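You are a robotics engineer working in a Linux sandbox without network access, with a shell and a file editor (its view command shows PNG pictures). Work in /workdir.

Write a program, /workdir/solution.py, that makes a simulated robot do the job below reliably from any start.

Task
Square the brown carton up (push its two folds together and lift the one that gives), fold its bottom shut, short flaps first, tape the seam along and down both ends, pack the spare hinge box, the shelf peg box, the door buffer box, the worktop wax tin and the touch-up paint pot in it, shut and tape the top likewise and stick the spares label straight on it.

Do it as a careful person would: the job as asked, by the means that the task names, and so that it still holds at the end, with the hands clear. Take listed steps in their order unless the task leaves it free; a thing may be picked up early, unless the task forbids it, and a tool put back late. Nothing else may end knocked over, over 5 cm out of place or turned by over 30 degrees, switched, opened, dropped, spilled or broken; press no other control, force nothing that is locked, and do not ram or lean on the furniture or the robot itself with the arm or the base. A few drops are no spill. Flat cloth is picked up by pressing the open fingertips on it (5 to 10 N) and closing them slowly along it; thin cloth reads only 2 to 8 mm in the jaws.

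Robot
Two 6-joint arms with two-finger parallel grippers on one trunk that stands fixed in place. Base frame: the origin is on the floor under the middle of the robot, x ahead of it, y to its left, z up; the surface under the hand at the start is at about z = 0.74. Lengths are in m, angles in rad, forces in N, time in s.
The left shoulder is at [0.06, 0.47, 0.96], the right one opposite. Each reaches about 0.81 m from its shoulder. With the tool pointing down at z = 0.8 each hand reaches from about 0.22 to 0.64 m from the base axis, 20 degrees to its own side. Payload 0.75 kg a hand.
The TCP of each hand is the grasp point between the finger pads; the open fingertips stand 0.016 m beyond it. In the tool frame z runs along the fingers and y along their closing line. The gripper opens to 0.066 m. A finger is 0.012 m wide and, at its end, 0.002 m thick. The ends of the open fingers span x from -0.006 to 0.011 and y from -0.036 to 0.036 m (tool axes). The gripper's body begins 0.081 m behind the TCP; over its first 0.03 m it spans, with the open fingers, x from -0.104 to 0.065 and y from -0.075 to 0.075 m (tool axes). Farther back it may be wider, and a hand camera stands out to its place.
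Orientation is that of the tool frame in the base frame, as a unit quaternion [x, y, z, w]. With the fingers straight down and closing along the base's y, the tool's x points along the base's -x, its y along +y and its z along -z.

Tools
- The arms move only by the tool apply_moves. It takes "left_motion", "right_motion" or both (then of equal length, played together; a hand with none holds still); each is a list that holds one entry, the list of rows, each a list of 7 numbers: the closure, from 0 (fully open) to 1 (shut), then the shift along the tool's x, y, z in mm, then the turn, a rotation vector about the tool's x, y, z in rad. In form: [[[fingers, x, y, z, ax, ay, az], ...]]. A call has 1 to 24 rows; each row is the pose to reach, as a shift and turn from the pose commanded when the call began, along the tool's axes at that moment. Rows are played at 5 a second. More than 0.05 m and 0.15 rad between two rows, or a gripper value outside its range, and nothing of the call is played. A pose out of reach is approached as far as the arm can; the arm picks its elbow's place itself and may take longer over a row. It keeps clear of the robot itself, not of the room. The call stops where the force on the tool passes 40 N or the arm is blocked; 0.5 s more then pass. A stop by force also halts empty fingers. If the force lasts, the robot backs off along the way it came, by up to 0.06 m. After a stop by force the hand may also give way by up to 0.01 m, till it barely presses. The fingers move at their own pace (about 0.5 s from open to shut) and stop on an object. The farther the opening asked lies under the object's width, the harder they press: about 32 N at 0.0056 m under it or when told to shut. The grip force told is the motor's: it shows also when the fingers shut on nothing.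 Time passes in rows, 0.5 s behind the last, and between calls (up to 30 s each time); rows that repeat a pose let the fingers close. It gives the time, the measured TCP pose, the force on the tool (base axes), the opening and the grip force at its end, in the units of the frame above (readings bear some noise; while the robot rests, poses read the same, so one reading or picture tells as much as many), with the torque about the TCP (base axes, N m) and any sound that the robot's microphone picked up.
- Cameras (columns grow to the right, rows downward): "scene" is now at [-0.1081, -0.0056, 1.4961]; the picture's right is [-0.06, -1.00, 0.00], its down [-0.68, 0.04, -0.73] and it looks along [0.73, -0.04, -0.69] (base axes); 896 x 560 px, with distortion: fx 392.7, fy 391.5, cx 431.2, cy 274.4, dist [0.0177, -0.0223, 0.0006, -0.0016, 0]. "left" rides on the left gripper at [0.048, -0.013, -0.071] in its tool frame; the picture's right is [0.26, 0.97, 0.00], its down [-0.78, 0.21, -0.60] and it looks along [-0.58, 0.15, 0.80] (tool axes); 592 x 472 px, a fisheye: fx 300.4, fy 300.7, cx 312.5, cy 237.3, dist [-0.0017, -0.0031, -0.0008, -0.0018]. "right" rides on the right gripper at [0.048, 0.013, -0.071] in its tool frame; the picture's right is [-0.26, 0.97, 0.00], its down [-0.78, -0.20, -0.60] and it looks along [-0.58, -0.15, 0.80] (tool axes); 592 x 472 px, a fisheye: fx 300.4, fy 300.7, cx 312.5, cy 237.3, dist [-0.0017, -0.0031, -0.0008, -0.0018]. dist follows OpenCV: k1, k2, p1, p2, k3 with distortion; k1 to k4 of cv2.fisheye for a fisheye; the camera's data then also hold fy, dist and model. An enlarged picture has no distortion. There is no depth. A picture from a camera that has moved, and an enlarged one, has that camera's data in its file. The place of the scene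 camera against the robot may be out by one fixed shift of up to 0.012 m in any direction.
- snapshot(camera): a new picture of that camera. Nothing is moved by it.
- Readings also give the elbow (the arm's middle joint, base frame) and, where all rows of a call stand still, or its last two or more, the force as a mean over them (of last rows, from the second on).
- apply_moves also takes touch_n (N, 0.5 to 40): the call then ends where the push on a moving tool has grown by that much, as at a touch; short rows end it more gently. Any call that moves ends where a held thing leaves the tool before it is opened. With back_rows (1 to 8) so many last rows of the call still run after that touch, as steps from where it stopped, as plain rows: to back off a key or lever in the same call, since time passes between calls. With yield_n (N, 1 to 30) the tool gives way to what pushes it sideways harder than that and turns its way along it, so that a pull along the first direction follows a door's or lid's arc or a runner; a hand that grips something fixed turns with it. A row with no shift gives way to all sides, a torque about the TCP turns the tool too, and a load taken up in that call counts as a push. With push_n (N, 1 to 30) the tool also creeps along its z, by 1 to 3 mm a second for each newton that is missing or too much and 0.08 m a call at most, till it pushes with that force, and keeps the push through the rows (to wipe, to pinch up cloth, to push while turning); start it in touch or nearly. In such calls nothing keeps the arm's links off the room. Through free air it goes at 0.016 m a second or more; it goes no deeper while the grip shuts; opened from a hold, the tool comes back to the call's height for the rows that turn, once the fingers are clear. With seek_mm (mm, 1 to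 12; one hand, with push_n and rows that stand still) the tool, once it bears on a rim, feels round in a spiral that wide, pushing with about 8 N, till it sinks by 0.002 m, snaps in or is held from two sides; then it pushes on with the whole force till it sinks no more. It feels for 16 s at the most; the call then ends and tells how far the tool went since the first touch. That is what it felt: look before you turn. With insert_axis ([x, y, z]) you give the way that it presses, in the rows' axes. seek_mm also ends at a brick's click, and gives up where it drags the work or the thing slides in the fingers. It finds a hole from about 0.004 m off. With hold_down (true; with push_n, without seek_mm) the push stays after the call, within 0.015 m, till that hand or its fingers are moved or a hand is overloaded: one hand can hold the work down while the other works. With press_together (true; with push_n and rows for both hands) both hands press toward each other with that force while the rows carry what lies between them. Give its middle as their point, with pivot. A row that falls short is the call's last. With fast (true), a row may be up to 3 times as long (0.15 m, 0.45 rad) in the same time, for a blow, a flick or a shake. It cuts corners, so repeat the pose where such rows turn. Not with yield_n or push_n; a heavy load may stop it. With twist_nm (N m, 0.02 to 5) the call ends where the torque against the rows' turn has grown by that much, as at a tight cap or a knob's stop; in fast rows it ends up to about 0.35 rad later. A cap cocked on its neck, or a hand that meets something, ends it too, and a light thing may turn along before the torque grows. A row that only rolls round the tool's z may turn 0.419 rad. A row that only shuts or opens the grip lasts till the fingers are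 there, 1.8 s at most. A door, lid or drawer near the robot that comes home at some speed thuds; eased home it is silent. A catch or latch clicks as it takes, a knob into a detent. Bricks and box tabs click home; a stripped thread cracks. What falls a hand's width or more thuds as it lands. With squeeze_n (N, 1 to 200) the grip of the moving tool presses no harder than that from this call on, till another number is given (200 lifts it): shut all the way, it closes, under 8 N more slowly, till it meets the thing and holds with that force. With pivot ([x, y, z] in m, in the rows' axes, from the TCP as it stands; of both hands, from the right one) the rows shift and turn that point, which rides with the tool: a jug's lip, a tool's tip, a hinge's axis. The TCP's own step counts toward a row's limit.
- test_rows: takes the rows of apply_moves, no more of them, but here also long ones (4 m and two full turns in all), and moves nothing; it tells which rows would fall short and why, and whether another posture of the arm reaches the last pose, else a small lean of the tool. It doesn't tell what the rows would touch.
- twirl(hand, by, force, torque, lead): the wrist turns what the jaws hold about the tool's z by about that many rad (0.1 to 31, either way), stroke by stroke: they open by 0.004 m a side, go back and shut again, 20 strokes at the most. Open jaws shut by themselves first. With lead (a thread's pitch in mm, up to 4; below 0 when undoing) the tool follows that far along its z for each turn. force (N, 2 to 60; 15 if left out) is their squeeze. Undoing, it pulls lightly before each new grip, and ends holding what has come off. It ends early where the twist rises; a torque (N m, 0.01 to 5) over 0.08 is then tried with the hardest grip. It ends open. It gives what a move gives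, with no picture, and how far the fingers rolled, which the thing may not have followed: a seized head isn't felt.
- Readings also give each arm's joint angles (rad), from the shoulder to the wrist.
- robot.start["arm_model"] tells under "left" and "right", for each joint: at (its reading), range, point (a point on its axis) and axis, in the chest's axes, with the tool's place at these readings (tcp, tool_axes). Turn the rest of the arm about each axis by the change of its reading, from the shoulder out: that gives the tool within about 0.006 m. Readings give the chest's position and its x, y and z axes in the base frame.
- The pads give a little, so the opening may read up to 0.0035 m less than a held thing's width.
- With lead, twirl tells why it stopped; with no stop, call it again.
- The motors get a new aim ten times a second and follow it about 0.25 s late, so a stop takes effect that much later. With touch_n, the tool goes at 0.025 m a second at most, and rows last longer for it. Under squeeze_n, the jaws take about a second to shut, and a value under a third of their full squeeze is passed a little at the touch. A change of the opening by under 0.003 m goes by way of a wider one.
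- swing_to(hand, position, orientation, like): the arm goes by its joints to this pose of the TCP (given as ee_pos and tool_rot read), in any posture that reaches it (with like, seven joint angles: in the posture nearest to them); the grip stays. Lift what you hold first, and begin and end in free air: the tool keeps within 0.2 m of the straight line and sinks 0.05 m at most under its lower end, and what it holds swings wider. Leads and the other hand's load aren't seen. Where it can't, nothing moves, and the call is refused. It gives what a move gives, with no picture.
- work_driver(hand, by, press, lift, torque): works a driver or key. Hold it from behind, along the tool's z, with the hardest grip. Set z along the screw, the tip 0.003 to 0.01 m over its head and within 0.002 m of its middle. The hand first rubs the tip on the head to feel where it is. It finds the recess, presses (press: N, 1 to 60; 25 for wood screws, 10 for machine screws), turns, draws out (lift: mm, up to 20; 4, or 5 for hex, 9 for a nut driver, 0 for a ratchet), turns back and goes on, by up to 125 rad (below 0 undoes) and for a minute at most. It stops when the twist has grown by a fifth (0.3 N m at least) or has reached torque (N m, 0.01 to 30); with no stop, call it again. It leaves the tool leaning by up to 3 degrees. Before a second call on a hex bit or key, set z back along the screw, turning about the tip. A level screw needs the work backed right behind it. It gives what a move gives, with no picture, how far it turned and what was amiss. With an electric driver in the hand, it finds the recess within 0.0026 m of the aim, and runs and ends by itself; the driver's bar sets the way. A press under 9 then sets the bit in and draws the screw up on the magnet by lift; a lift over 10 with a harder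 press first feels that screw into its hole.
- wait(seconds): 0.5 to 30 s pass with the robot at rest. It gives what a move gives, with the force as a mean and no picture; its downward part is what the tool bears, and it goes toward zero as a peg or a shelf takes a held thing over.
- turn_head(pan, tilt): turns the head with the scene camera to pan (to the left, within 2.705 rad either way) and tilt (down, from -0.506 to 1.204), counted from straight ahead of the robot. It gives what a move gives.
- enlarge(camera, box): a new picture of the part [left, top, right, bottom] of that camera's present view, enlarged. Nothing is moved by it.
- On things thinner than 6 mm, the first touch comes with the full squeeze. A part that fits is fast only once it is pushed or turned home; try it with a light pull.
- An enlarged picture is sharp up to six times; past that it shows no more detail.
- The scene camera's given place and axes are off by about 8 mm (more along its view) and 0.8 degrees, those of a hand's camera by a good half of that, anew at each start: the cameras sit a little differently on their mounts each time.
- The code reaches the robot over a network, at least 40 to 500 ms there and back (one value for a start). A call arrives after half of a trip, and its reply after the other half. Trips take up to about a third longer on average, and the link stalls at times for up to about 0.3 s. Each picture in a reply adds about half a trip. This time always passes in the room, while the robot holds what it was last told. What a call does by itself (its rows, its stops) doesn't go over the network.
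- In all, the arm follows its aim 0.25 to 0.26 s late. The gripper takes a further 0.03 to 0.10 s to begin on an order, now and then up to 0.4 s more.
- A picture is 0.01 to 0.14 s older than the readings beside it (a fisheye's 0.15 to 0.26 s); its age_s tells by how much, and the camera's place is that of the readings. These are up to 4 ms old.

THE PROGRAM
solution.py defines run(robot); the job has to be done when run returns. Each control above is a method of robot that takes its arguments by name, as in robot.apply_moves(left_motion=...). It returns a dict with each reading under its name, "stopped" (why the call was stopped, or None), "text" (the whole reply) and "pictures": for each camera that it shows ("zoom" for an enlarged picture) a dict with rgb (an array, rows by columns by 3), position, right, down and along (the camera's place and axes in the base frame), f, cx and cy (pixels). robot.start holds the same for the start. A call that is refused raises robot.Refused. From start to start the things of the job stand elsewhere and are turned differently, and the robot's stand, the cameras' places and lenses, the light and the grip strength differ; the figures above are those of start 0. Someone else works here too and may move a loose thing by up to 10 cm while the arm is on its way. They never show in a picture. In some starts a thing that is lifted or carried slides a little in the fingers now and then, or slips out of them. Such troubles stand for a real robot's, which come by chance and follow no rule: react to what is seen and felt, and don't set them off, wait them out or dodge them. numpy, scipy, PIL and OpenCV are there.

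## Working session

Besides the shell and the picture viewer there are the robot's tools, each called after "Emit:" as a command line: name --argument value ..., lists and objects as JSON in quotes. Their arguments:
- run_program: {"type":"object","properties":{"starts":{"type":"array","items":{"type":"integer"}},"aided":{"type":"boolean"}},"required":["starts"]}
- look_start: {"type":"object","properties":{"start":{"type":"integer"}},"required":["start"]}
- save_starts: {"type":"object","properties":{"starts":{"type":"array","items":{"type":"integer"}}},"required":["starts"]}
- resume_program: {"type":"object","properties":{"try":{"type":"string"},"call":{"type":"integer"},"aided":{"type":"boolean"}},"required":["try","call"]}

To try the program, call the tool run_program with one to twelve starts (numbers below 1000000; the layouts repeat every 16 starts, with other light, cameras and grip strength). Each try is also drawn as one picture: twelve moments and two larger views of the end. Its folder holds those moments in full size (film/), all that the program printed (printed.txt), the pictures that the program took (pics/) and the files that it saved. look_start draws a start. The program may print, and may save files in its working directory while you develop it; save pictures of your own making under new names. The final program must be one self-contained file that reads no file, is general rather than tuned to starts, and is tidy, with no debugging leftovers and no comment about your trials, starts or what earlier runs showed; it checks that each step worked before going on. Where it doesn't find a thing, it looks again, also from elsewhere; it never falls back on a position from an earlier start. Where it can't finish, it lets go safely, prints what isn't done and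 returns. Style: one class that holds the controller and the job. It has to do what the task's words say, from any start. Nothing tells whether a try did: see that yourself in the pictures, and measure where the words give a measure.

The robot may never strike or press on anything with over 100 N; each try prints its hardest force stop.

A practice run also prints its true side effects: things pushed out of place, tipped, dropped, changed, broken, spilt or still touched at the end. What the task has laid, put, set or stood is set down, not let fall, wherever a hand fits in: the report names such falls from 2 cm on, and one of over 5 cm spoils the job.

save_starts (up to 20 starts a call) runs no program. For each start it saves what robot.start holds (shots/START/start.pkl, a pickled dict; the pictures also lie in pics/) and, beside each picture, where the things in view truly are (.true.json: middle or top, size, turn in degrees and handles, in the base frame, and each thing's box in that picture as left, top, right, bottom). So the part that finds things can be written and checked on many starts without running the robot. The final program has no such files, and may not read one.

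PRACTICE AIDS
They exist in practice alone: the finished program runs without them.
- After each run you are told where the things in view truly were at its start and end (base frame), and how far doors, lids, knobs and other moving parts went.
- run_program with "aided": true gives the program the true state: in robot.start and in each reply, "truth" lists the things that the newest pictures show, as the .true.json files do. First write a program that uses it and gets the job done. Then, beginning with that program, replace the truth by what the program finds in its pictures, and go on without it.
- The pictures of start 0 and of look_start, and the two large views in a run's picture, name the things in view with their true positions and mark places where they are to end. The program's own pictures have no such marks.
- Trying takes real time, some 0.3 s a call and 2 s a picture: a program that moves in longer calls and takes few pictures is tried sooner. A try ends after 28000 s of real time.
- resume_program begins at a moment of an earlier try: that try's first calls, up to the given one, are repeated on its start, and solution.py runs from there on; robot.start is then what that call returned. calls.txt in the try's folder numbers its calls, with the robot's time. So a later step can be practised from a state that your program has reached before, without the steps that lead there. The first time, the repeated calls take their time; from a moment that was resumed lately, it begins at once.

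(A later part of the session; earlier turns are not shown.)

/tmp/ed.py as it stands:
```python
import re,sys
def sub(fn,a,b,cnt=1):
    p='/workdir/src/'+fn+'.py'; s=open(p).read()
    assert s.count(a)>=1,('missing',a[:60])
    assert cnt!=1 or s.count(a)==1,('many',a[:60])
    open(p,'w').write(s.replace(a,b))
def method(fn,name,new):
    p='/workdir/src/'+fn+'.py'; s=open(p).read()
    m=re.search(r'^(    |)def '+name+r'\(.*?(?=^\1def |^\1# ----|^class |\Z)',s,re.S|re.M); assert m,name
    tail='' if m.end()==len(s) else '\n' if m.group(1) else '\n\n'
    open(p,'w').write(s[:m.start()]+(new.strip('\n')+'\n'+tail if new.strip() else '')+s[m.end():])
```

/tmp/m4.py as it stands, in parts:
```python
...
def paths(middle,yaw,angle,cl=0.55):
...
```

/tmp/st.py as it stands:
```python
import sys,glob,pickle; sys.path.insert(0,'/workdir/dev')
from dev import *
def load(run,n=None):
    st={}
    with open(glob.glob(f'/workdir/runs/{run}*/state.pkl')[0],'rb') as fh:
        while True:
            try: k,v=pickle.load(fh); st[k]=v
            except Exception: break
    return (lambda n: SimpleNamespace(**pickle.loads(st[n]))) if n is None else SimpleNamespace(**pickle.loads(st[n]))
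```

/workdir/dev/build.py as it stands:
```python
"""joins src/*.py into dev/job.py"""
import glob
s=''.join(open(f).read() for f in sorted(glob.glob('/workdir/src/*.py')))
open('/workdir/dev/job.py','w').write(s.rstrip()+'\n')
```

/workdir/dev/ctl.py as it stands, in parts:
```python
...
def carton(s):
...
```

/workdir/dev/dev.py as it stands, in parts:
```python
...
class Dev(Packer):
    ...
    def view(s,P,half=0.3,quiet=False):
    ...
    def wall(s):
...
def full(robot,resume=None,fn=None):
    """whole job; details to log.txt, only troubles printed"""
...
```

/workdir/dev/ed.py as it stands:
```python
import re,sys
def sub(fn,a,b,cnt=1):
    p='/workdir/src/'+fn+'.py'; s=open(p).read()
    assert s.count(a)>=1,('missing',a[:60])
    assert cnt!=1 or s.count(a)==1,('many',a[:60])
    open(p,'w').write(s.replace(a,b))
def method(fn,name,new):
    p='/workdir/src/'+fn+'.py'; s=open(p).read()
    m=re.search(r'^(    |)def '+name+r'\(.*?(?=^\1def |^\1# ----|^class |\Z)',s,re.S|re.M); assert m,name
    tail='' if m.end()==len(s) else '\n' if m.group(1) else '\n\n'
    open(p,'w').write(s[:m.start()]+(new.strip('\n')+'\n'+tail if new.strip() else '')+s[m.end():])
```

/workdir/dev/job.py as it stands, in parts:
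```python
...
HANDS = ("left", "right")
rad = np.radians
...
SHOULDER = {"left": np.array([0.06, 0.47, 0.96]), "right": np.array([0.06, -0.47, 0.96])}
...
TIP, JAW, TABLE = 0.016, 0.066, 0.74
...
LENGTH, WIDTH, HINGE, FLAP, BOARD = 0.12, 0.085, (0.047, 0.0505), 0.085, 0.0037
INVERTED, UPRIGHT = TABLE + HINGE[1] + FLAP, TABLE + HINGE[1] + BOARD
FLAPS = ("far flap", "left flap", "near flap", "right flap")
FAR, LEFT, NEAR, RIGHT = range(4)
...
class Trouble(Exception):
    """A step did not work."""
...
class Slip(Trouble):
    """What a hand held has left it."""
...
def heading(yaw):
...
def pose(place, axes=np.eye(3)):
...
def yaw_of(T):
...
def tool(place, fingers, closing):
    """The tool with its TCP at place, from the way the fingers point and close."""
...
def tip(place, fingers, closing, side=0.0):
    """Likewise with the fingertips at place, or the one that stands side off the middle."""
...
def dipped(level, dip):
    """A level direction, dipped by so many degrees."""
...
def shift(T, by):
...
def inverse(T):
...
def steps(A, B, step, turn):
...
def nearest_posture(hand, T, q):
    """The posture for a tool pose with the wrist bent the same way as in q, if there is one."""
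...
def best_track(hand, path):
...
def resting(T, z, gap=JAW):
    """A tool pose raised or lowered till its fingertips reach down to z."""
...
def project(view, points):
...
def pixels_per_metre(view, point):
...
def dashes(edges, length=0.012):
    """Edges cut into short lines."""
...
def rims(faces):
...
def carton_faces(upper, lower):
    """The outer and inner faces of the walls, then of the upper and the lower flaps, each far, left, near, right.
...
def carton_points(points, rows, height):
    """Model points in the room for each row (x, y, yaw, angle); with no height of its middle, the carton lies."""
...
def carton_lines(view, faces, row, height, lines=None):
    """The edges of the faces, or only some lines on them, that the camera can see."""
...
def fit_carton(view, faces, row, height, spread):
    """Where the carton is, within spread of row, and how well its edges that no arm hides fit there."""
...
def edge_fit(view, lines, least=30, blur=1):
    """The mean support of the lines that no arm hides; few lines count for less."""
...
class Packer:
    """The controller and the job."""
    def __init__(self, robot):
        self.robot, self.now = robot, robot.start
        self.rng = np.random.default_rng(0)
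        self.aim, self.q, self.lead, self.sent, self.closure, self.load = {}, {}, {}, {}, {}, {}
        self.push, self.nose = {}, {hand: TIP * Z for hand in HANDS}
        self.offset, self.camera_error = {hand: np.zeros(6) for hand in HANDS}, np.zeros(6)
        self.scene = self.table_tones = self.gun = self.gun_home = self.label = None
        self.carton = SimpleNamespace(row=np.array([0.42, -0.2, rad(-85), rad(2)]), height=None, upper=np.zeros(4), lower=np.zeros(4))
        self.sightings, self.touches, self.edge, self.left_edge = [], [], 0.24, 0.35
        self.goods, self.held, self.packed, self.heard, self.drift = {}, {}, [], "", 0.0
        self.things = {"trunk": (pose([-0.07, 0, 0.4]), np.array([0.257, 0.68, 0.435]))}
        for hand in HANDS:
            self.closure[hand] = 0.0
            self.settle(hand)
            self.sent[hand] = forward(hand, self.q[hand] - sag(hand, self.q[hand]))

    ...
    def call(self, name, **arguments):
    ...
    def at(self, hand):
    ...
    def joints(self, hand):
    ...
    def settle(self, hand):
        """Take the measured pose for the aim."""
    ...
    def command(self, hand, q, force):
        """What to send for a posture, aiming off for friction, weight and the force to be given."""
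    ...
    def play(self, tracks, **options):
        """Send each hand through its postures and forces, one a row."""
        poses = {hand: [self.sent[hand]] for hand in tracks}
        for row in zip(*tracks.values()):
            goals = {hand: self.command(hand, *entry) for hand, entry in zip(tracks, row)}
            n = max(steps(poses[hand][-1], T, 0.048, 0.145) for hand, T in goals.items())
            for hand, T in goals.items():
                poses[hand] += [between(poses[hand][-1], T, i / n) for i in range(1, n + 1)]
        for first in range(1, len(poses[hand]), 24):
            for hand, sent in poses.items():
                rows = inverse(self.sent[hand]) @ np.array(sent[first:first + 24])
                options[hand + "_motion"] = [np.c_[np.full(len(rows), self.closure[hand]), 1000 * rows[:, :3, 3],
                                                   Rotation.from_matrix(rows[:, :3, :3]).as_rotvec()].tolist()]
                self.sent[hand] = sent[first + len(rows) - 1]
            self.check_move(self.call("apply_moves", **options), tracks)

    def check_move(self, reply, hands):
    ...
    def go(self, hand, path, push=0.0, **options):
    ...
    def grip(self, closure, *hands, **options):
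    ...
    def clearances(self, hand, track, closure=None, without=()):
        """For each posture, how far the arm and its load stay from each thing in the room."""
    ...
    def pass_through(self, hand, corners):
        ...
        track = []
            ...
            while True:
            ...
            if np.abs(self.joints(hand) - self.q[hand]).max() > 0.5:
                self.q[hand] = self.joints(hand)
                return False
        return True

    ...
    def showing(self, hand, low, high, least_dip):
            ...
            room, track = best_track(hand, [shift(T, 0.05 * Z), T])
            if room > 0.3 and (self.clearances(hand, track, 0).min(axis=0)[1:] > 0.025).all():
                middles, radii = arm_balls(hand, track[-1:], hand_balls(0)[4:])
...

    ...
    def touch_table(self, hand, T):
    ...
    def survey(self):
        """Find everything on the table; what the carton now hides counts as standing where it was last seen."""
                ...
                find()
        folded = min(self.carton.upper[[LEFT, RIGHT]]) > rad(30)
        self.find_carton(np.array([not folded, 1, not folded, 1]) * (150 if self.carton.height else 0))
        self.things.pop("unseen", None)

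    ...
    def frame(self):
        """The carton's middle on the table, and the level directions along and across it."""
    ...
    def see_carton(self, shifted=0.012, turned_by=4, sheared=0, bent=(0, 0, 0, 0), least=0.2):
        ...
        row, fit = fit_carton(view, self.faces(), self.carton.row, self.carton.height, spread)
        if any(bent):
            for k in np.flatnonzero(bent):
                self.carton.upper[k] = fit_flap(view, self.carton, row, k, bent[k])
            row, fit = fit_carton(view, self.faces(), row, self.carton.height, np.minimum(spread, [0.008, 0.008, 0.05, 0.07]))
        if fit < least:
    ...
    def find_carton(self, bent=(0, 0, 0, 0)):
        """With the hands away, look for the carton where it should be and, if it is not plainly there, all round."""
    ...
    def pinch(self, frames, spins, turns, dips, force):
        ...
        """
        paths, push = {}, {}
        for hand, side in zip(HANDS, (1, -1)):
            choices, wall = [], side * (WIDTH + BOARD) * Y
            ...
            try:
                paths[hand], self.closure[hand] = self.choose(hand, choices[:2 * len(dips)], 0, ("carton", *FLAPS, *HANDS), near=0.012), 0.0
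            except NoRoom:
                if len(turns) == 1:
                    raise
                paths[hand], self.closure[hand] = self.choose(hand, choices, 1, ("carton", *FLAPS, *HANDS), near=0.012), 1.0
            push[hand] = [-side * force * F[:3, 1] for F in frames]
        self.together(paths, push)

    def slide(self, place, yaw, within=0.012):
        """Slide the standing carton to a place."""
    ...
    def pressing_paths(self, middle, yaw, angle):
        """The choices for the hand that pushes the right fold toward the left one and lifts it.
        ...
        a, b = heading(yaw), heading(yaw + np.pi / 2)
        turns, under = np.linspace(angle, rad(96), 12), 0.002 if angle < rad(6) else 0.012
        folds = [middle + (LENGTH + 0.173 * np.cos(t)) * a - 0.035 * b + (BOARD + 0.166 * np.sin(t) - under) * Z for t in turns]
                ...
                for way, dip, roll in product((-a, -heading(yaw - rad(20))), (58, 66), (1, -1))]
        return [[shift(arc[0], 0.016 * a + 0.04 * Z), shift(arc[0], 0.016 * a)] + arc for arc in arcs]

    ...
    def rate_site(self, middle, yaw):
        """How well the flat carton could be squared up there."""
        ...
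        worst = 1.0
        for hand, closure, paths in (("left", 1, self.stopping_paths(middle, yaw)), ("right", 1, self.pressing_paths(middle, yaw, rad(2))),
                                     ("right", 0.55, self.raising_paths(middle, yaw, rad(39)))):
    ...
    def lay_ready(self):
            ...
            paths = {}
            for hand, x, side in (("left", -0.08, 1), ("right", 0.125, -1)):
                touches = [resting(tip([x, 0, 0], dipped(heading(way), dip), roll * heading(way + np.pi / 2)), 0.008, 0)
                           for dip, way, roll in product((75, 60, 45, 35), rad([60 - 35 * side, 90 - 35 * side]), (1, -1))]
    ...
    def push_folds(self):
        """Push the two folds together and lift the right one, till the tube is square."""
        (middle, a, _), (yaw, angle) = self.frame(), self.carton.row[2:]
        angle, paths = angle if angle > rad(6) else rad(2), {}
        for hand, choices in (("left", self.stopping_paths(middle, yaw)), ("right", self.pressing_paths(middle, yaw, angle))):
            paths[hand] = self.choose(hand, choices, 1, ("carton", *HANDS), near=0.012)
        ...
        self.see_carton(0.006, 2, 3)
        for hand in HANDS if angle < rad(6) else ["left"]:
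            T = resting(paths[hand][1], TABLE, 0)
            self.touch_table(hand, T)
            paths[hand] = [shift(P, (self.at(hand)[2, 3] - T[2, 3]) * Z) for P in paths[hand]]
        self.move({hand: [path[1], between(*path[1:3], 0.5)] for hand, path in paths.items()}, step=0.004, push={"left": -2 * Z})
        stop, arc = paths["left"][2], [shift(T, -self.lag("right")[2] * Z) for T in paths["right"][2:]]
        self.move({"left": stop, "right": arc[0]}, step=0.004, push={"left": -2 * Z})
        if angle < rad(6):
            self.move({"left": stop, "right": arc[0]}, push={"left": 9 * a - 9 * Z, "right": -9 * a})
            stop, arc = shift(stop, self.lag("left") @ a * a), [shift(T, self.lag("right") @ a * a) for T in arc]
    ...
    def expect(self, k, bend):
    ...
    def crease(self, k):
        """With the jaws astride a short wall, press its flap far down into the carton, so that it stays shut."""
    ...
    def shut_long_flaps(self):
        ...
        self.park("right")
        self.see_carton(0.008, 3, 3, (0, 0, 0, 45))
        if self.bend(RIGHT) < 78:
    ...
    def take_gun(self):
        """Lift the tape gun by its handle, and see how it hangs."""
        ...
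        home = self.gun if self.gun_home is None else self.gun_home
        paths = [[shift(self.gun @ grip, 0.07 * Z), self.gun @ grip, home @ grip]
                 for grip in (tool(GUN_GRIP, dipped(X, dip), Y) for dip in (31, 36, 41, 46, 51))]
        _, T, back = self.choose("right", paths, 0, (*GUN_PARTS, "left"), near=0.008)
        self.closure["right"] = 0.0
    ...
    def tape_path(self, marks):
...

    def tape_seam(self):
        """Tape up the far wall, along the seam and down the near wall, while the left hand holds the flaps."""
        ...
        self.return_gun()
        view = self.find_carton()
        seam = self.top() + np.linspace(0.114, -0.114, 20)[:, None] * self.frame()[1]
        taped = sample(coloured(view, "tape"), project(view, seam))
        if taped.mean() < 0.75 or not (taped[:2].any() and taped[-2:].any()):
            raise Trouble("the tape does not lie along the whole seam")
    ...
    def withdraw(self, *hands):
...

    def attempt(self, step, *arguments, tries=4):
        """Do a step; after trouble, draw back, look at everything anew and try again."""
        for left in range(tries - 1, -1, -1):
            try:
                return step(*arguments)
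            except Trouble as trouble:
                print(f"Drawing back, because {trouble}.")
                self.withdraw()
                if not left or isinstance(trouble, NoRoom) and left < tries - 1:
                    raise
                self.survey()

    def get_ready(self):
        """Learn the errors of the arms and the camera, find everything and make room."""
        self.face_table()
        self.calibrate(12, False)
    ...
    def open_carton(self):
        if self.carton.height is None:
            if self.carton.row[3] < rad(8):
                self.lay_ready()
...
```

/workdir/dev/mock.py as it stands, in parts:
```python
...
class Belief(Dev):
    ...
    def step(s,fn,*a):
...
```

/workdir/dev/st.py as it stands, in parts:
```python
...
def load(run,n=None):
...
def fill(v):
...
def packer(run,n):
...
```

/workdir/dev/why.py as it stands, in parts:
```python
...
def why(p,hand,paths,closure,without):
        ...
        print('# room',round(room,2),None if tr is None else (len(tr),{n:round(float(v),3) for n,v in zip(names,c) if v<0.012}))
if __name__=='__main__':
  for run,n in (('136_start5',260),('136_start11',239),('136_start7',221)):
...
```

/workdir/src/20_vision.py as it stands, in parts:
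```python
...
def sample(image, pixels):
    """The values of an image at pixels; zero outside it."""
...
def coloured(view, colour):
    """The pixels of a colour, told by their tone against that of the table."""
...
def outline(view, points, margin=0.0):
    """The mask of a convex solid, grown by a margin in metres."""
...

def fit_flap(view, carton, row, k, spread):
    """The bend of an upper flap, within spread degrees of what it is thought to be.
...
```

```bash
cd /workdir; export OMP_NUM_THREADS=1; python3 - <<'EOF'
import sys; sys.path.insert(0,'/workdir/dev')
from st import *
L=load('136_start14')
for n in (831,832): print([l for l in L(n)._now['text'].split('\n') if 'reach' in l])
import collections,os
for d in sorted(glob.glob('/workdir/runs/136_*')):
    st={}
    with open(d+'/state.pkl','rb') as fh:
        while True:
            try: k,v=pickle.load(fh); st[k]=v
            except Exception: break
    for k,v in st.items():
        for l in pickle.loads(v)['_now']['text'].split('\n'):
            if 'reach' in l and k not in(831,832): print(d[-2:],k,l[:200])
p=packer('136_start14',828); p.now=p._now
path=p.tape_path(TAPE_OFF); q=p.q['right']
for T,m in zip(path,TAPE_OFF):
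    q=nearest_posture('right',T,q); print(m[:3],q.round(2),T[:3,3].round(3),p.clearances('right',q)[0,1].round(3))
print(p.carton.row,[ (g[:3,3]*1000).round() for g in [p.held['right'].grip]], np.degrees(np.arctan2(-p.held['right'].grip[2,2],p.held['right'].grip[0,2])))
print(list(p.things)[:2])
EOF
```

```text
["right hand out of reach, approached as far as the arm can: row 6 (row 6: the arm would meet the robot's body; short by 0.004 m and 0.0 rad)"]
['right hand out of reach, approached as far as the arm can: row 20 (row 20: joint 5 at its end (1 is at the shoulder); short by 0.007 m and 0.0 rad)']
14 844 right hand out of reach, approached as far as the arm can: row 17 (row 17: joint 6 at its end (1 is at the shoulder); short by 0.029 m and 0.087 rad)
(-40, 3, 54) [ 0.35 -0.36  2.15  0.78  1.14  0.7 ] [ 0.294 -0.248  1.053] 0.159
(-110, 3, 45) [-0.02 -0.72  2.51  0.91  1.34  0.33] [ 0.223 -0.319  1.034] 0.108
(-128, 4, 35) [-0.49 -0.82  2.72  0.97  1.63 -0.12] [ 0.189 -0.352  1.009] 0.091
(-141, 2, 30) [-0.83 -0.78  2.81  0.87  1.82 -0.44] [ 0.17  -0.37   0.992] 0.078
(-141, -12, 29) [-0.87 -0.71  2.86  0.84  1.77 -0.56] [ 0.169 -0.372  0.975] 0.067
(-116, -12, 29) [-0.62 -0.7   2.86  0.99  1.61 -0.44] [ 0.186 -0.355  0.975] 0.078
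(-116, -48, 29) [-0.62 -0.52  2.93  1.    1.47 -0.66] [ 0.186 -0.355  0.939] 0.052
(-135, -46, 45) [-0.16 -0.72  2.68  0.92  1.34  0.11] [ 0.205 -0.336  0.985] 0.069
(-165, -30, 52) [-0.1  -0.76  2.54  0.8   1.45  0.36] [ 0.2   -0.341  1.016] 0.063
(-185, 65, 54) [-0.15 -0.79  2.21  0.78  1.75  0.6 ] [ 0.191 -0.35   1.115] 0.09
[ 0.3999 -0.1501  0.7778  1.6107] [array([-82., -16.,  -4.])] 28.14281630814684
['trunk', 'leaflet']
```

```bash
cd /workdir; export OMP_NUM_THREADS=1; cat > /tmp/t.py <<'EOF'
import sys; sys.path.insert(0,'/workdir/dev')
from st import *
from why import why
def spy(p,count=8):
    def choose(hand,paths,closure=None,without=(),near=0.02):
        try: return Packer.choose(p,hand,paths,closure,without,near)
        except NoRoom:
            print(hand,len(paths)); why(p,hand,paths[::max(1,len(paths)//count)],closure,without); raise
    p.choose=choose
    def no(*a,**k): raise SystemError
    p.call=no
def tryit(run,n,f):
    p=packer(run,n); p.now=p._now; spy(p); print('==',run,n,p.carton.row.round(3),np.degrees(p.carton.upper).round(),p.edge)
    try: f(p)
    except (NoRoom,SystemError) as e: print(repr(e))
    return p
if __name__=='__main__':
    tryit('136_start8',684,lambda p:p.slide(WORK,WORK_YAW,0.025))
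    def g(p): p.find_gun=lambda:0; p.take_gun()
    p=tryit('136_start12',852,g); print(p.gun[:2,3],np.degrees(yaw_of(p.gun)))
    for n in (470,475,480):
        q=load('136_start12',n)
        if 'right' in q.held: G=q.held['right'].grip; print(n,q.gun[:2,3],np.degrees(yaw_of(q.gun)),round(np.degrees(np.arctan2(-G[2,2],G[0,2]))))
    tryit('136_start12',745,lambda p:p.crease(FAR))
EOF
cp /tmp/t.py dev/spy.py; python3 /tmp/t.py; sed -n '/^\[7[23456]/p' runs/136_start12/log.txt | cut -c1-100 | head; grep -m1 "tape gun" runs/136_start12/log.txt | grep -o "tape gun.*"
```

```text
== 136_start8 684 [ 0.426 -0.192  0.124  1.591] [ -2. -48.   1. -49.] 0.31
right 6
# room -0.08 (11, {'door buffer box': -0.013, 'worktop wax tin': -0.003})
# room -0.08 (11, {'table': 0.006, 'door buffer box': -0.011, 'worktop wax tin': -0.004})
# room 0.07 (11, {'door buffer box': -0.013, 'worktop wax tin': -0.005})
# room 0.07 (11, {'door buffer box': -0.011, 'worktop wax tin': -0.007})
# room 0.19 (11, {'door buffer box': -0.013, 'worktop wax tin': -0.007})
# room 0.19 (11, {'door buffer box': -0.01, 'worktop wax tin': -0.01})
right 18
# room -0.08 (11, {'door buffer box': -0.002, 'worktop wax tin': 0.003})
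# room 0.07 (11, {'door buffer box': -0.003, 'worktop wax tin': 0.002})
# room 0.19 (11, {'door buffer box': -0.003, 'worktop wax tin': 0.001})
# room 0.25 (11, {'door buffer box': -0.004, 'worktop wax tin': -0.002})
# room 0.34 (11, {'door buffer box': -0.004, 'worktop wax tin': -0.004})
# room 0.41 (11, {'door buffer box': -0.004, 'worktop wax tin': -0.005})
# room 0.41 (11, {'door buffer box': -0.01, 'worktop wax tin': -0.011})
# room 0.49 (11, {'door buffer box': -0.007, 'worktop wax tin': -0.012})
# room 0.55 (11, {'door buffer box': -0.005, 'worktop wax tin': -0.014})
NoRoom('the right hand has no room for its work')
== 136_start12 852 [ 0.41  -0.149  0.824  1.57 ] [90. 90. 90. 90.] 0.226
right 5
# room 0.59 (4, {'table': 0.006, 'trunk': -0.028})
# room 0.63 (4, {'trunk': -0.023})
# room 0.64 (4, {'trunk': -0.017})
# room 0.65 (4, {'trunk': -0.009})
# room 0.66 (4, {'trunk': -0.0})
NoRoom('the right hand has no room for its work')
[ 0.3629 -0.6616] 8.624314536113175
480 [ 0.3636 -0.661 ] 8.966616002088461 51
== 136_start12 745 [ 0.411 -0.15   0.835  1.572] [  1. -48.  -1.  27.] 0.226
right 2
# room 0.47 (6, {'right flap': -0.015})
# room 0.47 (6, {'right flap': -0.011})
NoRoom('the right hand has no room for its work')
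[720] C 0.403 -0.195 7 90 f0.34 e-1,-3,-0 w89.9 t90 |1/0 -48/-46 -1/0 27/-46
[727] C 0.403 -0.195 7 90 f0.32 e-1,-3,-0 wNone t90 |1/- -48/- -1/- 27/-46
[728] trim l [-1. -4.  3.] 1 [ 1.  0. -2.] 0.45
[732] C 0.403 -0.195 7 90 f0.33 e-1,-3,-0 w89.9 t90 |1/- -48/-46 -1/- 27/-46
[742] C 0.411 -0.150 48 90 f0.31 e-2,-2,-1 wNone t90 |1/- -48/- -1/- 27/-
[744] trim l [-3.  3. -4.] 1 [ 2. -3.  2.] 0.49
[746] C 0.411 -0.150 48 90 f0.30 e-2,-2,-1 w89.9 t90 |1/0 -48/-41 -1/0 27/-
[748] Drawing back, because the right hand has no room for its work. shut_and_tape:1950 shut_short_f
[753] trim l [ 0.  1. -6.] 1 [-2.  1.  0.] 1.64
[757] C 0.414 -0.153 48 90 f0.36 e-0,-3,-1 wNone t90 |1/- -48/- -1/- -43/-
tape gun [-11.8  -4.2] -0.9; edge 0.22 0.39 leaflet [ 0.76 -0.34] -1 [0.1  0.22 0.13]
```

```bash
cd /workdir; cat > /tmp/fl3.py <<'EOF'
import sys; sys.path.insert(0,'/workdir/dev')
from st import *
from scipy.spatial import cKDTree
cases=pickle.load(open('/tmp/cases.pkl','rb'))
def curve(v,c,k,bends,up):
    out=[]; P=lambda L:carton_points(L,[c.row],c.height)[0]; sc=pixels_per_metre(v,WORK+0.15*Z)
    for b in bends:
        faces=carton_faces(np.where(np.arange(4)==k,rad(b),up),c.lower); flap=faces[8+2*k:10+2*k]; r=[]
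        rest=np.delete(faces[:16],[8+2*k,9+2*k],axis=0)
        O=project(v,P(carton_lines(v,faces,c.row,c.height,rims(rest)))); od=O[:,1]-O[:,0]; ol=np.linalg.norm(od,axis=1)+1e-9; od=od/ol[:,None]; om=O.mean(axis=1)
        for lines,least in ((dashes(flap[:,2:]),20),(rims(flap),30)):
            L=P(carton_lines(v,faces,c.row,c.height,lines)); E=project(v,L); d=E[:,:,None]-om
            near=((np.abs(d[...,0]*od[:,1]-d[...,1]*od[:,0])<0.004*sc).all(axis=1)&(np.abs((d.mean(axis=1)*od).sum(-1))<ol)).any(axis=1)
            r+=[edge_fit(v,L,least,2) if len(L) else 0,edge_fit(v,L[~near],least,2) if (~near).any() else 0]
        out.append(r)
    return np.array(out)
B=np.arange(-74,96,2.); res=[]; seen=set()
for run,n,v,c,t in cases:
    if max(c.upper)>rad(80) and not os.path.exists('/') : continue
    for k in (1,3):
        if t[k] is None: continue
        fill(v)
        if v.hidden.mean()>0.12: continue
        key=(run,k,round(t[k]/20),c.height,round(c.row[2]*3),round(c.upper[0]))
        if key in seen: continue
        seen.add(key); up=np.array([c.upper[j] if t[j] is None else rad(t[j]) for j in range(4)])
        res.append((run,n,k,t[k],round(np.degrees(c.row[2])),curve(v,c,k,B,up)))
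    v.fields={}; v.rgb=v.tones=v.hidden=None
pickle.dump((B,res),open('/tmp/curves.pkl','wb')); print(len(res))
EOF
cat > /tmp/fl4.py <<'EOF'
import pickle,numpy as np
B,res=pickle.load(open('/tmp/curves.pkl','rb'))
for name,w in (('old',[1,0,1,0]),('rims',[0,0,2,0]),('new',[0,1,0,1]),('newrims',[0,0,0,2]),('mix',[0,.5,1,.5])):
    o=[]
    for run,n,k,t,yaw,cu in res:
        s=cu@w; good=np.abs(B-t)<9; m=s[good].max()-s[~good].max()
        if m<0: o.append((m,f'{run[-2:]}:{n}k{k} {t:.0f}>{B[s.argmax()]:.0f} {m:.2f}',t))
    o.sort(); print(name,len(o),'open:',sum(x[2]<30 for x in o),'; '.join([x[1] for x in o if x[2]<30][:5]),'| half',sum(30<x[2]<70 for x in o),[round(x[0],2) for x in o if 30<x[2]<70][:3],'| shut',[round(x[0],2) for x in o if x[2]>70][:4])
    print('    margins of right ones (10%,50%)',np.percentile([ (cu@w)[np.abs(B-t)<9].max()-(cu@w)[np.abs(B-t)>25].max() for *_,t,y,cu in res if t<30],[5,20,50]).round(2))
EOF
OMP_NUM_THREADS=1 python3 /tmp/fl3.py; python3 /tmp/fl4.py
```

```text
32
old 5 open: 4 t4:609k3 0>-48 -0.27; 12:557k3 -46>28 -0.09; t0:478k3 -48>28 -0.06; t6:530k3 -47>28 -0.01 | half 0 [] | shut [np.float64(-0.13)]
    margins of right ones (10%,50%) [-0.07  0.04  0.15]
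rims 2 open: 1 t4:609k3 0>-48 -0.19 | half 0 [] | shut [np.float64(-0.08)]
    margins of right ones (10%,50%) [0.05 0.1  0.17]
new 2 open: 1 t4:609k3 0>-48 -0.30 | half 0 [] | shut [np.float64(-0.07)]
    margins of right ones (10%,50%) [0.07 0.13 0.26]
newrims 1 open: 1 t4:609k3 0>-48 -0.25 | half 0 [] | shut []
    margins of right ones (10%,50%) [0.12 0.19 0.27]
mix 2 open: 1 t4:609k3 0>-48 -0.25 | half 0 [] | shut [np.float64(-0.09)]
    margins of right ones (10%,50%) [0.12 0.17 0.25]
```

```bash
cd /workdir; sed -e 's/for k in (1,3):/for k in (0,2):/' -e 's/B=np.arange(-74,96,2.)/B=np.arange(-8,135,2.)/' -e 's/v.hidden.mean()>0.12/v.hidden.mean()>0.12 or max(c.upper[[1,3]])>0.5/' -e 's/round(t\[k\]\/20)/round(t[k]\/8)/' /tmp/fl3.py > /tmp/fl5.py; OMP_NUM_THREADS=1 python3 /tmp/fl5.py; cat > /tmp/fl6.py <<'EOF'
import pickle,numpy as np
B,res=pickle.load(open('/tmp/curves.pkl','rb'))
for name,w in (('old',[1,0,1,0]),('new',[0,1,0,1]),('newrims',[0,0,0,2])):
    e=np.array([B[(cu@w).argmax()]-t for run,n,k,t,yaw,cu in res]); T=np.array([r[3] for r in res])
    print(name,'bad',[f'{r[0][-2:]}:{r[1]}k{r[2]} {r[3]:.0f}{x:+.0f}' for r,x in zip(res,e) if abs(x)>9][:9],(np.abs(e)>9).sum(),'err near 90',np.percentile(e[(T>70)&(np.abs(e)<10)],[5,50,95]).round(1))
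EOF
python3 /tmp/fl6.py
```

```text
31Traceback (most recent call last):
  File "/tmp/fl6.py", line 5, in <module>
    print(name,'bad',[f'{r[0][-2:]}:{r[1]}k{r[2]} {r[3]:.0f}{x:+.0f}' for r,x in zip(res,e) if abs(x)>9][:9],(np.abs(e)>9).sum(),'err near 90',np.percentile(e[(T>70)&(np.abs(e)<10)],[5,50,95]).round(1))
                                                                                                                                               ~~~~~~~~~~~~~^^^^^^^^^^^^^^^^^^^^^^^^^^^^^^^^^^^^
    return _quantile_unchecked(
        a, q, axis, out, overwrite_input, method, keepdims, weights)
    return _ureduce(a,
                    func=_quantile_ureduce_func,
    ...<5 lines>...
                    overwrite_input=overwrite_input,
                    method=method)
    r = func(a, **kwargs)
    result = _quantile(arr,
                       quantiles=q,
    ...<2 lines>...
                       out=out,
                       weights=wgt)
    slices_having_nans = np.isnan(arr[-1, ...])
                                  ~~~^^^^^^^^^
IndexError: index -1 is out of bounds for axis 0 with size 0
```

```bash
cd /workdir; export OMP_NUM_THREADS=1; sed -i -e 's/v.hidden.mean()>0.12/v.hidden[outline(v,carton_points(carton_faces(c.upper,c.lower),[c.row],c.height)[0][:16].reshape(-1,3))].mean()>0.06/' /tmp/fl5.py /tmp/fl3.py; sed -i 's#/tmp/curves.pkl#/tmp/curves2.pkl#' /tmp/fl5.py /tmp/fl6.py; (python3 /tmp/fl5.py; python3 /tmp/fl6.py 2>&1 | cut -c1-330 | head -3) > /tmp/o1 & python3 /tmp/fl3.py; python3 /tmp/fl4.py | sed 's/np.float64//g'; wait; cat /tmp/o1
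```

```text
103
old 42 open: 6 t4:609k3 0>-48 -0.27; t6:715k1 -43>-64 -0.17; t0:715k3 -41>42 -0.12; 12:822k3 -40>42 -0.11; 12:557k3 -46>28 -0.09 | half 3 [(-0.03), (-0.02), (-0.02)] | shut [(-0.54), (-0.48), (-0.48), (-0.43)]
    margins of right ones (10%,50%) [-0.08  0.07  0.15]
rims 18 open: 2 t4:609k3 0>-48 -0.19; t6:715k1 -43>-64 -0.00 | half 2 [(-0.03), (-0.0)] | shut [(-0.24), (-0.17), (-0.15), (-0.09)]
    margins of right ones (10%,50%) [0.05 0.09 0.16]
new 38 open: 2 t4:609k3 0>-48 -0.30; t6:715k1 -43>-64 -0.16 | half 3 [(-0.02), (-0.02), (-0.01)] | shut [(-0.63), (-0.57), (-0.56), (-0.54)]
    margins of right ones (10%,50%) [0.08 0.17 0.26]
newrims 32 open: 2 t4:609k3 0>-48 -0.25; t6:772k3 -40>44 -0.00 | half 1 [(-0.0)] | shut [(-0.32), (-0.26), (-0.26), (-0.26)]
    margins of right ones (10%,50%) [0.11 0.19 0.28]
mix 37 open: 2 t4:609k3 0>-48 -0.25; t6:715k1 -43>-64 -0.08 | half 3 [(-0.01), (-0.01), (-0.0)] | shut [(-0.39), (-0.34), (-0.33), (-0.3)]
    margins of right ones (10%,50%) [0.12 0.18 0.26]
60
old bad ['t1:362k2 164-94', '14:639k0 -0+86', 't8:393k2 92-66', 't8:613k0 -0+46'] 4 err near 90 [-1.   1.5  4.4]
new bad ['t0:359k2 90-68', 't1:362k2 164-42', '12:647k0 0+88', '12:822k2 87-31', '14:639k0 -0+86', '15:461k2 88-54', 't6:388k2 90-62', 't6:772k2 91-35', 't8:393k2 92-66'] 9 err near 90 [-0.7  1.4  4.4]
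newrims bad ['t0:359k2 90-68', 't1:362k2 164-32', '10:322k2 90-62', '12:449k2 88-52', '12:822k2 87-31', '15:461k2 88-54', 't6:388k2 90-62', 't9:383k2 89-65'] 8 err near 90 [-2.1  1.2  4.7]
```

```bash
cd /workdir; export OMP_NUM_THREADS=1; sed -n '/^def sample/,/^def tones/p' src/20_vision.py | head -8; cat > /tmp/e.py <<'EOF'
import sys; sys.path.insert(0,'/workdir/dev')
from ed import *
method('20_vision','fit_flap','''
def flap_lines(view, carton, row, k, bend):
    """What the camera would see of an upper flap at some bend: of its free edge, and of all its edges."""
    faces = carton_faces(np.where(np.arange(4) == k, bend, carton.upper), carton.lower)
    flap = faces[8 + 2 * k:10 + 2 * k]
    return [carton_points(carton_lines(view, faces, row, carton.height, lines), [row], carton.height)[0]
            for lines in (dashes(flap[:, 2:]), rims(flap))]


def fit_short_flap(view, carton, row, k, bends):
    """The best of some bends. A creased flap may stand anywhere; if its free edge does not show, it hangs inside its wall."""

    def fits(bend):
        return [edge_fit(view, lines, least, 2) for lines, least in zip(flap_lines(view, carton, row, k, bend), (20, 30))]

    creased = carton.upper[k] > rad(80)
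    bend = max(rad(np.arange(-8, 135, 1.5)) if creased else bends, key=lambda bend: sum(fits(bend)))
    return rad(160) if creased and fits(bend)[0] < 0.06 else bend


def fit_long_flap(view, carton, row, k, bends):
    """The best of some bends, by the edges that do not fall on others. A shut flap that shows none is still shut."""
    rest = np.delete(carton_faces(carton.upper, carton.lower)[:16], [8 + 2 * k, 9 + 2 * k], axis=0)
    others = project(view, carton_points(carton_lines(view, rest, row, carton.height), [row], carton.height)[0])
    taken = cv2.polylines(np.zeros(view.size[::-1], np.uint8), others.round().astype(np.int32), False, 1,
                          int(0.006 * pixels_per_metre(view, [*row[:2], carton.height]))) > 0

    def fit(bend):
        lines = flap_lines(view, carton, row, k, bend)[1]
        return edge_fit(view, lines[~sample(taken, project(view, lines)).all(axis=1)], 30, 2)

    bend = max(bends, key=fit)
    return carton.upper[k] if carton.upper[k] > rad(80) and fit(bend) < 0.17 else bend
''')
sub('60_carton','''                self.carton.upper[k] = fit_flap(view, self.carton, row, k, bent[k])
''','''                bends = self.carton.upper[k] + rad(np.arange(-bent[k], bent[k] + 1, 1.5))
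                bends = bends[(bends > rad(-75)) & (bends < rad(110))] if self.bend(k) < 110 else None
                self.carton.upper[k] = (fit_long_flap if k % 2 else fit_short_flap)(view, self.carton, row, k, bends)
''')
sub('60_carton',"bends = bends[(bends > rad(-75)) & (bends < rad(110))] if self.bend(k) < 110 else None","bends = bends[(bends > rad(-75)) & (bends < rad(110))]")
EOF
python3 /tmp/e.py; python3 dev/build.py; cat > /tmp/fl7.py <<'EOF'
import sys; sys.path.insert(0,'/workdir/dev')
from st import *
import copy
cases=pickle.load(open('/tmp/cases.pkl','rb')); seen=set(); out={}
for run,n,v,c,t in cases:
    for k in (1,3):
        if t[k] is None: continue
        fill(v); hid=v.hidden[outline(v,carton_points(carton_faces(c.upper,c.lower),[c.row],c.height)[0][:16].reshape(-1,3))].mean()
        top=np.array([*c.row[:2],c.height+0.054]); taped=sample(coloured(v,'tape'),project(v,top+np.linspace(-.1,.1,20)[:,None]*heading(c.row[2]))).mean()>0.2
        kind='shut' if t[k]>78 else 'half' if t[k]>30 else 'open'
        if kind=='shut' and (k==1 or taped) or kind=='open' and hid>0.06: continue
        key=(run,k,round(t[k]/20),c.height,round(c.row[2]*3),round(c.upper[0]),n*(kind!='open'))
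        if key in seen: continue
        seen.add(key); c2=copy.deepcopy(c); c2.upper=np.array([c.upper[j] if t[j] is None else rad(t[j]) for j in range(4)])
        if kind!='open': c2.upper[k]=np.pi/2
        b=np.degrees(fit_long_flap(v,c2,c.row,k,rad(np.arange(-74,110,1.5) if kind=='open' else np.arange(45,110,1.5))))
        out.setdefault(kind,[]).append((abs(b-t[k])>10,f'{run[-2:]}:{n}k{k} {t[k]:.0f}>{b:.0f}'))
    v.fields={}; v.rgb=v.tones=v.hidden=None
for k,r in out.items(): print(k,len(r),[s for bad,s in r if bad])
EOF
python3 /tmp/fl7.py
```

```text
def sample(image, pixels):
    """The values of an image at pixels; zero outside it."""
    cols, rows = np.moveaxis(np.round(pixels).astype(int), -1, 0)
    inside = (cols >= 0) & (rows >= 0) & (cols < image.shape[1]) & (rows < image.shape[0])
    values = image[rows * inside, cols * inside]
    return values * (inside if image.ndim == 2 else inside[..., None])


open 64 ['t4:609k3 0>-46']
shut 56 ['15:509k3 90>48', '15:514k3 90>48', '15:583k3 90>46', '15:588k3 90>46']
half 20 ['15:504k3 53>70', '15:546k3 53>69', '15:577k1 51>62', 't9:425k3 53>66', 't9:499k3 53>70']
```

```bash
cd /workdir; export OMP_NUM_THREADS=1; sed -i 's/int(0.006 \* pixels_per_metre(view, \[\*row/int(0.009 * pixels_per_metre(view, [*row/' src/20_vision.py; sed -i 's/np.arange(45,110,1.5)/np.arange(50,110,1.5)/' /tmp/fl7.py; python3 dev/build.py; python3 /tmp/fl7.py
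```

```text
open 64 ['t4:609k3 0>-46']
shut 56 []
half 20 ['14:425k1 52>62', '14:444k3 53>68', '15:504k3 53>70', '15:546k3 53>70', '15:577k3 53>70', 't9:425k3 53>70', 't9:454k3 53>70', 't9:499k3 53>70']
```

```bash
cd /workdir; export OMP_NUM_THREADS=1; cat > /tmp/t.py <<'EOF'
import sys; sys.path.insert(0,'/workdir/dev')
from st import *
p=packer('136_start14',828); p.now=p._now; g0=p.held['right'].grip
print('grip y axis',g0[:3,1].round(2),'z',g0[:3,2].round(2))
for height,dip in ((UPRIGHT,28),(UPRIGHT,51),(UPRIGHT,61),(INVERTED,28),(INVERTED,61)):
  o=f'h{height:.2f} d{dip}'
  for yaw,dx in ((47,0),(47,0.012),(42,0),(42,0.012),(38,0.012)):
    r=[]
    for side in (-0.015,0.015):
        p.carton.height=height; p.carton.row=np.r_[(WORK+(dx-0.01)*heading(rad(yaw))+side*heading(rad(yaw+90)))[:2],rad(yaw),1.57]
        p.held['right'].grip=tool(GUN_GRIP,dipped(X,dip),Y)
        room,tr=best_track('right',p.tape_path(TAPE_ON+TAPE_OFF)); r.append((room,tr[:,0].min(),tr[:,0].max(),tr[:,2].max(),tr[:,4].max()))
    r=np.array(r); o+=f' | {yaw},{dx*1000:.0f}: r{r[:,0].min():.2f} q0 {r[:,1].min():.1f}..{r[:,2].max():.1f} e{r[:,3].max():.2f} w{r[:,4].max():.1f}'
  print(o)
EOF
python3 /tmp/t.py
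```

```text
grip y axis [ 0.    1.   -0.02] z [ 0.88 -0.01 -0.47]
h0.79 d28 | 47,0: r0.19 q0 -0.8..0.7 e2.92 w1.8 | 47,12: r0.20 q0 -0.7..0.7 e2.91 w1.7 | 42,0: r0.08 q0 -0.9..0.7 e3.03 w1.9 | 42,12: r0.09 q0 -0.8..0.7 e3.02 w1.7 | 38,12: r0.02 q0 -0.8..0.7 e3.08 w1.8
h0.79 d51 | 47,0: r0.18 q0 -0.6..0.5 e2.71 w2.0 | 47,12: r0.22 q0 -0.5..0.5 e2.70 w2.0 | 42,0: r0.24 q0 -0.6..0.5 e2.84 w2.0 | 42,12: r0.28 q0 -0.5..0.5 e2.82 w1.9 | 38,12: r0.19 q0 -0.5..0.5 e2.91 w1.8
h0.79 d61 | 47,0: r0.09 q0 -0.5..0.5 e2.63 w2.1 | 47,12: r0.13 q0 -0.4..0.5 e2.62 w2.1 | 42,0: r0.15 q0 -0.5..0.5 e2.76 w2.0 | 42,12: r0.19 q0 -0.4..0.5 e2.74 w2.0 | 38,12: r0.26 q0 -0.4..0.5 e2.84 w1.9
h0.88 d28 | 47,0: r0.20 q0 -0.8..0.7 e2.73 w2.0 | 47,12: r0.25 q0 -0.7..0.7 e2.73 w1.9 | 42,0: r0.12 q0 -0.9..0.7 e2.81 w2.1 | 42,12: r0.28 q0 -0.8..0.7 e2.80 w1.9 | 38,12: r0.25 q0 -0.8..0.7 e2.84 w1.9
h0.88 d61 | 47,0: r-0.06 q0 -0.5..0.5 e2.54 w2.3 | 47,12: r-0.03 q0 -0.4..0.5 e2.53 w2.2 | 42,0: r0.01 q0 -0.5..0.5 e2.66 w2.2 | 42,12: r0.05 q0 -0.4..0.5 e2.64 w2.1 | 38,12: r0.13 q0 -0.4..0.5 e2.72 w2.1
```

```bash
cd /workdir; export OMP_NUM_THREADS=1; cat > /tmp/e.py <<'EOF'
import sys; sys.path.insert(0,'/workdir/dev')
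from ed import *
sub('30_motion','''        for first in range(1, len(poses[hand]), 24):
            for hand, sent in poses.items():
                rows = inverse(self.sent[hand]) @ np.array(sent[first:first + 24])
                options[hand + "_motion"] = [np.c_[np.full(len(rows), self.closure[hand]), 1000 * rows[:, :3, 3],
                                                   Rotation.from_matrix(rows[:, :3, :3]).as_rotvec()].tolist()]
                self.sent[hand] = sent[first + len(rows) - 1]
            self.check_move(self.call("apply_moves", **options), tracks)
''','''        done, lacking = 0, np.zeros(2)
        while done < len(poses[hand]) - 1:
            for hand, sent in poses.items():
                rows = inverse(sent[done]) @ np.array(sent[done + 1:done + 25])
                options[hand + "_motion"] = [np.c_[np.full(len(rows), self.closure[hand]), 1000 * rows[:, :3, 3],
                                                   Rotation.from_matrix(rows[:, :3, :3]).as_rotvec()].tolist()]
            reply = self.call("apply_moves", **options)
            short = np.array(re.findall(r"row (\\d+):[^:]*short by ([0-9.]+) m and ([0-9.]+) rad", reply["text"]), float).reshape(-1, 3)
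            done += int(short[:, 0].min(initial=len(rows)))
            lacking += short[:, 1:].sum(axis=0)
            self.sent.update({hand: sent[done] for hand, sent in poses.items()})
            self.check_move(reply, tracks, (lacking > [0.02, 0.12]).any())
''')
method('30_motion','check_move','''
    def check_move(self, reply, hands, short=False):
        """A stop leaves both hands commanded to where they are; after a mere slip the idle one takes up its hold again."""
        why = reply["stopped"] or short and "out of reach"
        if not why:
            return
        for hand in HANDS if reply["stopped"] else hands:
            self.sent[hand] = pose(reply[hand + "_ee_pos"], Rotation.from_quat(reply[hand + "_tool_rot"]).as_matrix())
        for hand in hands:
            self.settle(hand)
        if "left the tool" not in why:
            raise Trouble("a move fell short: " + why)
        for hand in set(HANDS) - set(hands):
            self.play({hand: [(self.q[hand], self.push[hand])]})
        raise Slip("something has slipped out of the jaws")
''')
method('30_motion','true_up','''
    def resync(self, hand):
        """In free air the tool should stand at its aim; what it lacks is put down to the record of the command."""
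        self.q[hand] = self.joints(hand)
        self.sent[hand] = self.command(hand, self.q[hand], np.zeros(3))

    def true_up(self, hand):
        for _ in range(2):
            if steps(self.at(hand), self.aim[hand], 0.004, 0.04) > 1:
                aim = self.aim[hand]
                self.resync(hand)
                self.go(hand, aim, step=0.02, turn=0.08)
''')
sub('30_motion','''                self.q[hand] = self.joints(hand)
                return False''','''                self.resync(hand)
                return False''')
sub('60_carton','''            try:
                paths[hand], self.closure[hand] = self.choose(hand, choices[:2 * len(dips)], 0, ("carton", *FLAPS, *HANDS), near=0.012), 0.0
            except NoRoom:
                if len(turns) == 1:
                    raise
                paths[hand], self.closure[hand] = self.choose(hand, choices, 1, ("carton", *FLAPS, *HANDS), near=0.012), 1.0
''','''            try:
                paths[hand], self.closure[hand] = self.choose(hand, choices[:2 * len(dips)], 0, moving, near=0.012), 0.0
            except NoRoom:
                if len(turns) == 1:
                    raise
                paths[hand], self.closure[hand] = self.choose(hand, choices, 1, moving, near=0.012), 1.0
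''')
sub('60_carton','''        paths, push = {}, {}
        for hand, side in zip''','''        paths, push, moving = {}, {}, ("carton", *FLAPS, *HANDS, *self.packed)
        for hand, side in zip''')
sub('75_tape','''        paths = [[shift(self.gun @ grip, 0.07 * Z), self.gun @ grip, home @ grip]
                 for grip in (tool(GUN_GRIP, dipped(X, dip), Y) for dip in (31, 36, 41, 46, 51))]
''','''        dips = (31, 36, 41, 46, 51) if self.carton.height == INVERTED else (41, 36, 46, 51, 56)
        paths = [[shift(self.gun @ grip, 0.07 * Z), self.gun @ grip, home @ grip]
                 for grip in (tool(GUN_GRIP + ahead * X, dipped(X, dip), Y) for ahead, dip in product((0, 0.012), dips))]
''')
# flat carton
sub('60_carton','''        if any(bent):
            for k''','''        if self.carton.height is None and row[3] < rad(12):
            row, fit = fit_carton(view, self.faces(), [*row[:3], FLAT], None, [0.012, 0.012, 0.05, 1e-4])
            row[3] = FLAT
        if any(bent):
            for k''')
sub('00_head','''INVERTED, UPRIGHT =''','''FLAT = rad(2)
INVERTED, UPRIGHT =''')
sub('30_motion','rad(-85), rad(2)]','rad(-85), FLAT]')
sub('60_carton','0.002 if angle < rad(6) else 0.012','0.002 if angle == FLAT else 0.012')
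sub('60_carton','''        return [[shift(arc[0], 0.016 * a + 0.04 * Z), shift(arc[0], 0.016 * a)] + arc for arc in arcs]''',
'''        return [[shift(arc[0], 0.016 * a + 0.04 * Z), shift(arc[0], 0.016 * a - 0.008 * Z)] + arc for arc in arcs]''')
sub('60_carton','self.pressing_paths(middle, yaw, rad(2))','self.pressing_paths(middle, yaw, FLAT)')
sub('60_carton','''        (middle, a, _), (yaw, angle) = self.frame(), self.carton.row[2:]
        angle, paths = angle if angle > rad(6) else rad(2), {}
''','''        (middle, a, _), (yaw, angle), paths = self.frame(), self.carton.row[2:], {}
''')
sub('60_carton','''        for hand in HANDS if angle < rad(6) else ["left"]:
            T = resting(paths[hand][1], TABLE, 0)
            self.touch_table(hand, T)
            paths[hand] = [shift(P, (self.at(hand)[2, 3] - T[2, 3]) * Z) for P in paths[hand]]
''','''        for hand in HANDS if angle == FLAT else ["left"]:
            T = resting(paths[hand][1], TABLE, 0)
            self.touch_table(hand, T)
            paths[hand] = [shift(P, np.clip(self.at(hand)[2, 3] - T[2, 3], -0.006, 0.004) * Z) for P in paths[hand]]
        paths["right"][1] = shift(paths["right"][1], 0.008 * Z)
''')
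sub('60_carton','''        if angle < rad(6):
            self.move''','''        if angle == FLAT:
            self.move''')
sub('90_job','if self.carton.row[3] < rad(8):','if self.carton.row[3] == FLAT:')
sub('60_carton','''            for hand, x, side in (("left", -0.08, 1), ("right", 0.125, -1)):
                touches = [resting(tip([x, 0, 0], dipped(heading(way), dip), roll * heading(way + np.pi / 2)), 0.008, 0)''',
'''            for hand, x, z, side in (("left", -0.09, 0.0085, 1), ("right", 0.125, 0.013, -1)):
                touches = [resting(tip([x, 0, 0], dipped(heading(way), dip), roll * heading(way + np.pi / 2)), z, 0)''')
sub('40_eyes','''            if room > 0.3 and (self''','''            if room > 0.3 and np.linalg.norm(T[:3, 3] - SHOULDER[hand]) > 0.38 * (low == TABLE) and (self''')
sub('40_eyes','''        folded = min(self.carton.upper[[LEFT, RIGHT]]) > rad(30)
        self.find_carton(np.array([not folded, 1, not folded, 1]) * (150 if self.carton.height else 0))
''','''        if min(self.bend(LEFT), self.bend(RIGHT)) > 40:
            bend = 90 if self.tape_seen().mean() > 0.2 else SPRUNG
            self.expect(LEFT, bend)
            self.expect(RIGHT, bend)
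        else:
            self.find_carton([150 if self.carton.height else 0] * 4)
''')
sub('00_head','FLAT = rad(2)\n','FLAT, SPRUNG = rad(2), 52\n')
sub('75_tape','''        view = self.find_carton()
        seam = self.top() + np.linspace(0.114, -0.114, 20)[:, None] * self.frame()[1]
        taped = sample(coloured(view, "tape"), project(view, seam))
''','''        taped = self.tape_seen()
''')
sub('75_tape','''    def tape_seam(self):''','''    def tape_seen(self):
        """For points along the seam, whether there is tape on them."""
        view = self.find_carton()
        seam = self.top() + np.linspace(0.114, -0.114, 20)[:, None] * self.frame()[1]
        return sample(coloured(view, "tape"), project(view, seam))

    def tape_seam(self):''')
sub('70_flaps','(0, 0, 0, 45))','(0, 0, 0, 40))')
method('90_job','attempt','''
    def attempt(self, step, *arguments, tries=4):
        """Do a step; after trouble, draw back, look at everything anew and try again."""
        for count in range(tries):
            try:
                if count:
                    self.survey()
                return step(*arguments)
            except Trouble as trouble:
                print(f"Drawing back, because {trouble}.")
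                with suppress(Trouble):
                    self.withdraw()
                if count == tries - 1 or count and isinstance(trouble, NoRoom):
                    raise
''')
EOF
python3 /tmp/e.py; python3 dev/build.py; python3 dev/lint.py; cat > /tmp/t.py <<'EOF'
import sys; sys.path.insert(0,'/workdir/dev')
from st import *
for k,n in ((5,191),(7,190),(11,183),(9,190),(12,260),(15,260),(10,190),(6,230),(8,220),(14,190)):
    p=packer(f'136_start{k}',n); p.now=p._now; t0=time.time()
    sc={(x,y,yaw):p.rate_site(np.array([x,y,TABLE]),rad(yaw)) for x,y,yaw in product((0.47, 0.45, 0.49, 0.43, 0.51, 0.415, 0.4), (-0.13, -0.11, -0.155, -0.09, -0.18), (-85, -78, -92, -70))}
    top=sorted(sc,key=lambda s:-round(sc[s],2))
    print(k,sum(v>0.3 for v in sc.values()),sum(v>0.8 for v in sc.values()),[(s,round(float(sc[s]),2)) for s in top[:3]],round(time.time()-t0))
EOF
python3 /tmp/t.py
```

```text
5 31 11 [((0.45, -0.09, -78), 0.98), ((0.43, -0.09, -78), 0.98), ((0.47, -0.11, -85), 0.97)] 38
7 2 0 [((0.415, -0.155, -78), 0.64), ((0.415, -0.18, -78), 0.63), ((0.4, -0.13, -78), -0.02)] 15
11 26 12 [((0.49, -0.13, -85), 1.0), ((0.49, -0.11, -85), 1.0), ((0.49, -0.155, -85), 1.0)] 12
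9 53 17 [((0.43, -0.09, -70), 1.0), ((0.49, -0.11, -70), 0.99), ((0.43, -0.09, -78), 0.98)] 27
12 10 8 [((0.45, -0.155, -78), 1.0), ((0.45, -0.18, -78), 1.0), ((0.43, -0.155, -78), 1.0)] 11
15 30 13 [((0.45, -0.11, -78), 1.0), ((0.49, -0.13, -85), 1.0), ((0.49, -0.11, -85), 1.0)] 27
10 4 0 [((0.51, -0.09, -92), 0.59), ((0.47, -0.09, -85), 0.49), ((0.43, -0.09, -78), 0.44)] 12
6 42 26 [((0.45, -0.13, -78), 1.0), ((0.45, -0.11, -78), 1.0), ((0.45, -0.155, -78), 1.0)] 41
8 28 11 [((0.47, -0.11, -85), 0.97), ((0.47, -0.13, -85), 0.96), ((0.49, -0.11, -85), 0.95)] 14
14 48 31 [((0.47, -0.13, -78), 1.0), ((0.47, -0.11, -78), 1.0), ((0.47, -0.09, -78), 1.0)] 40
```

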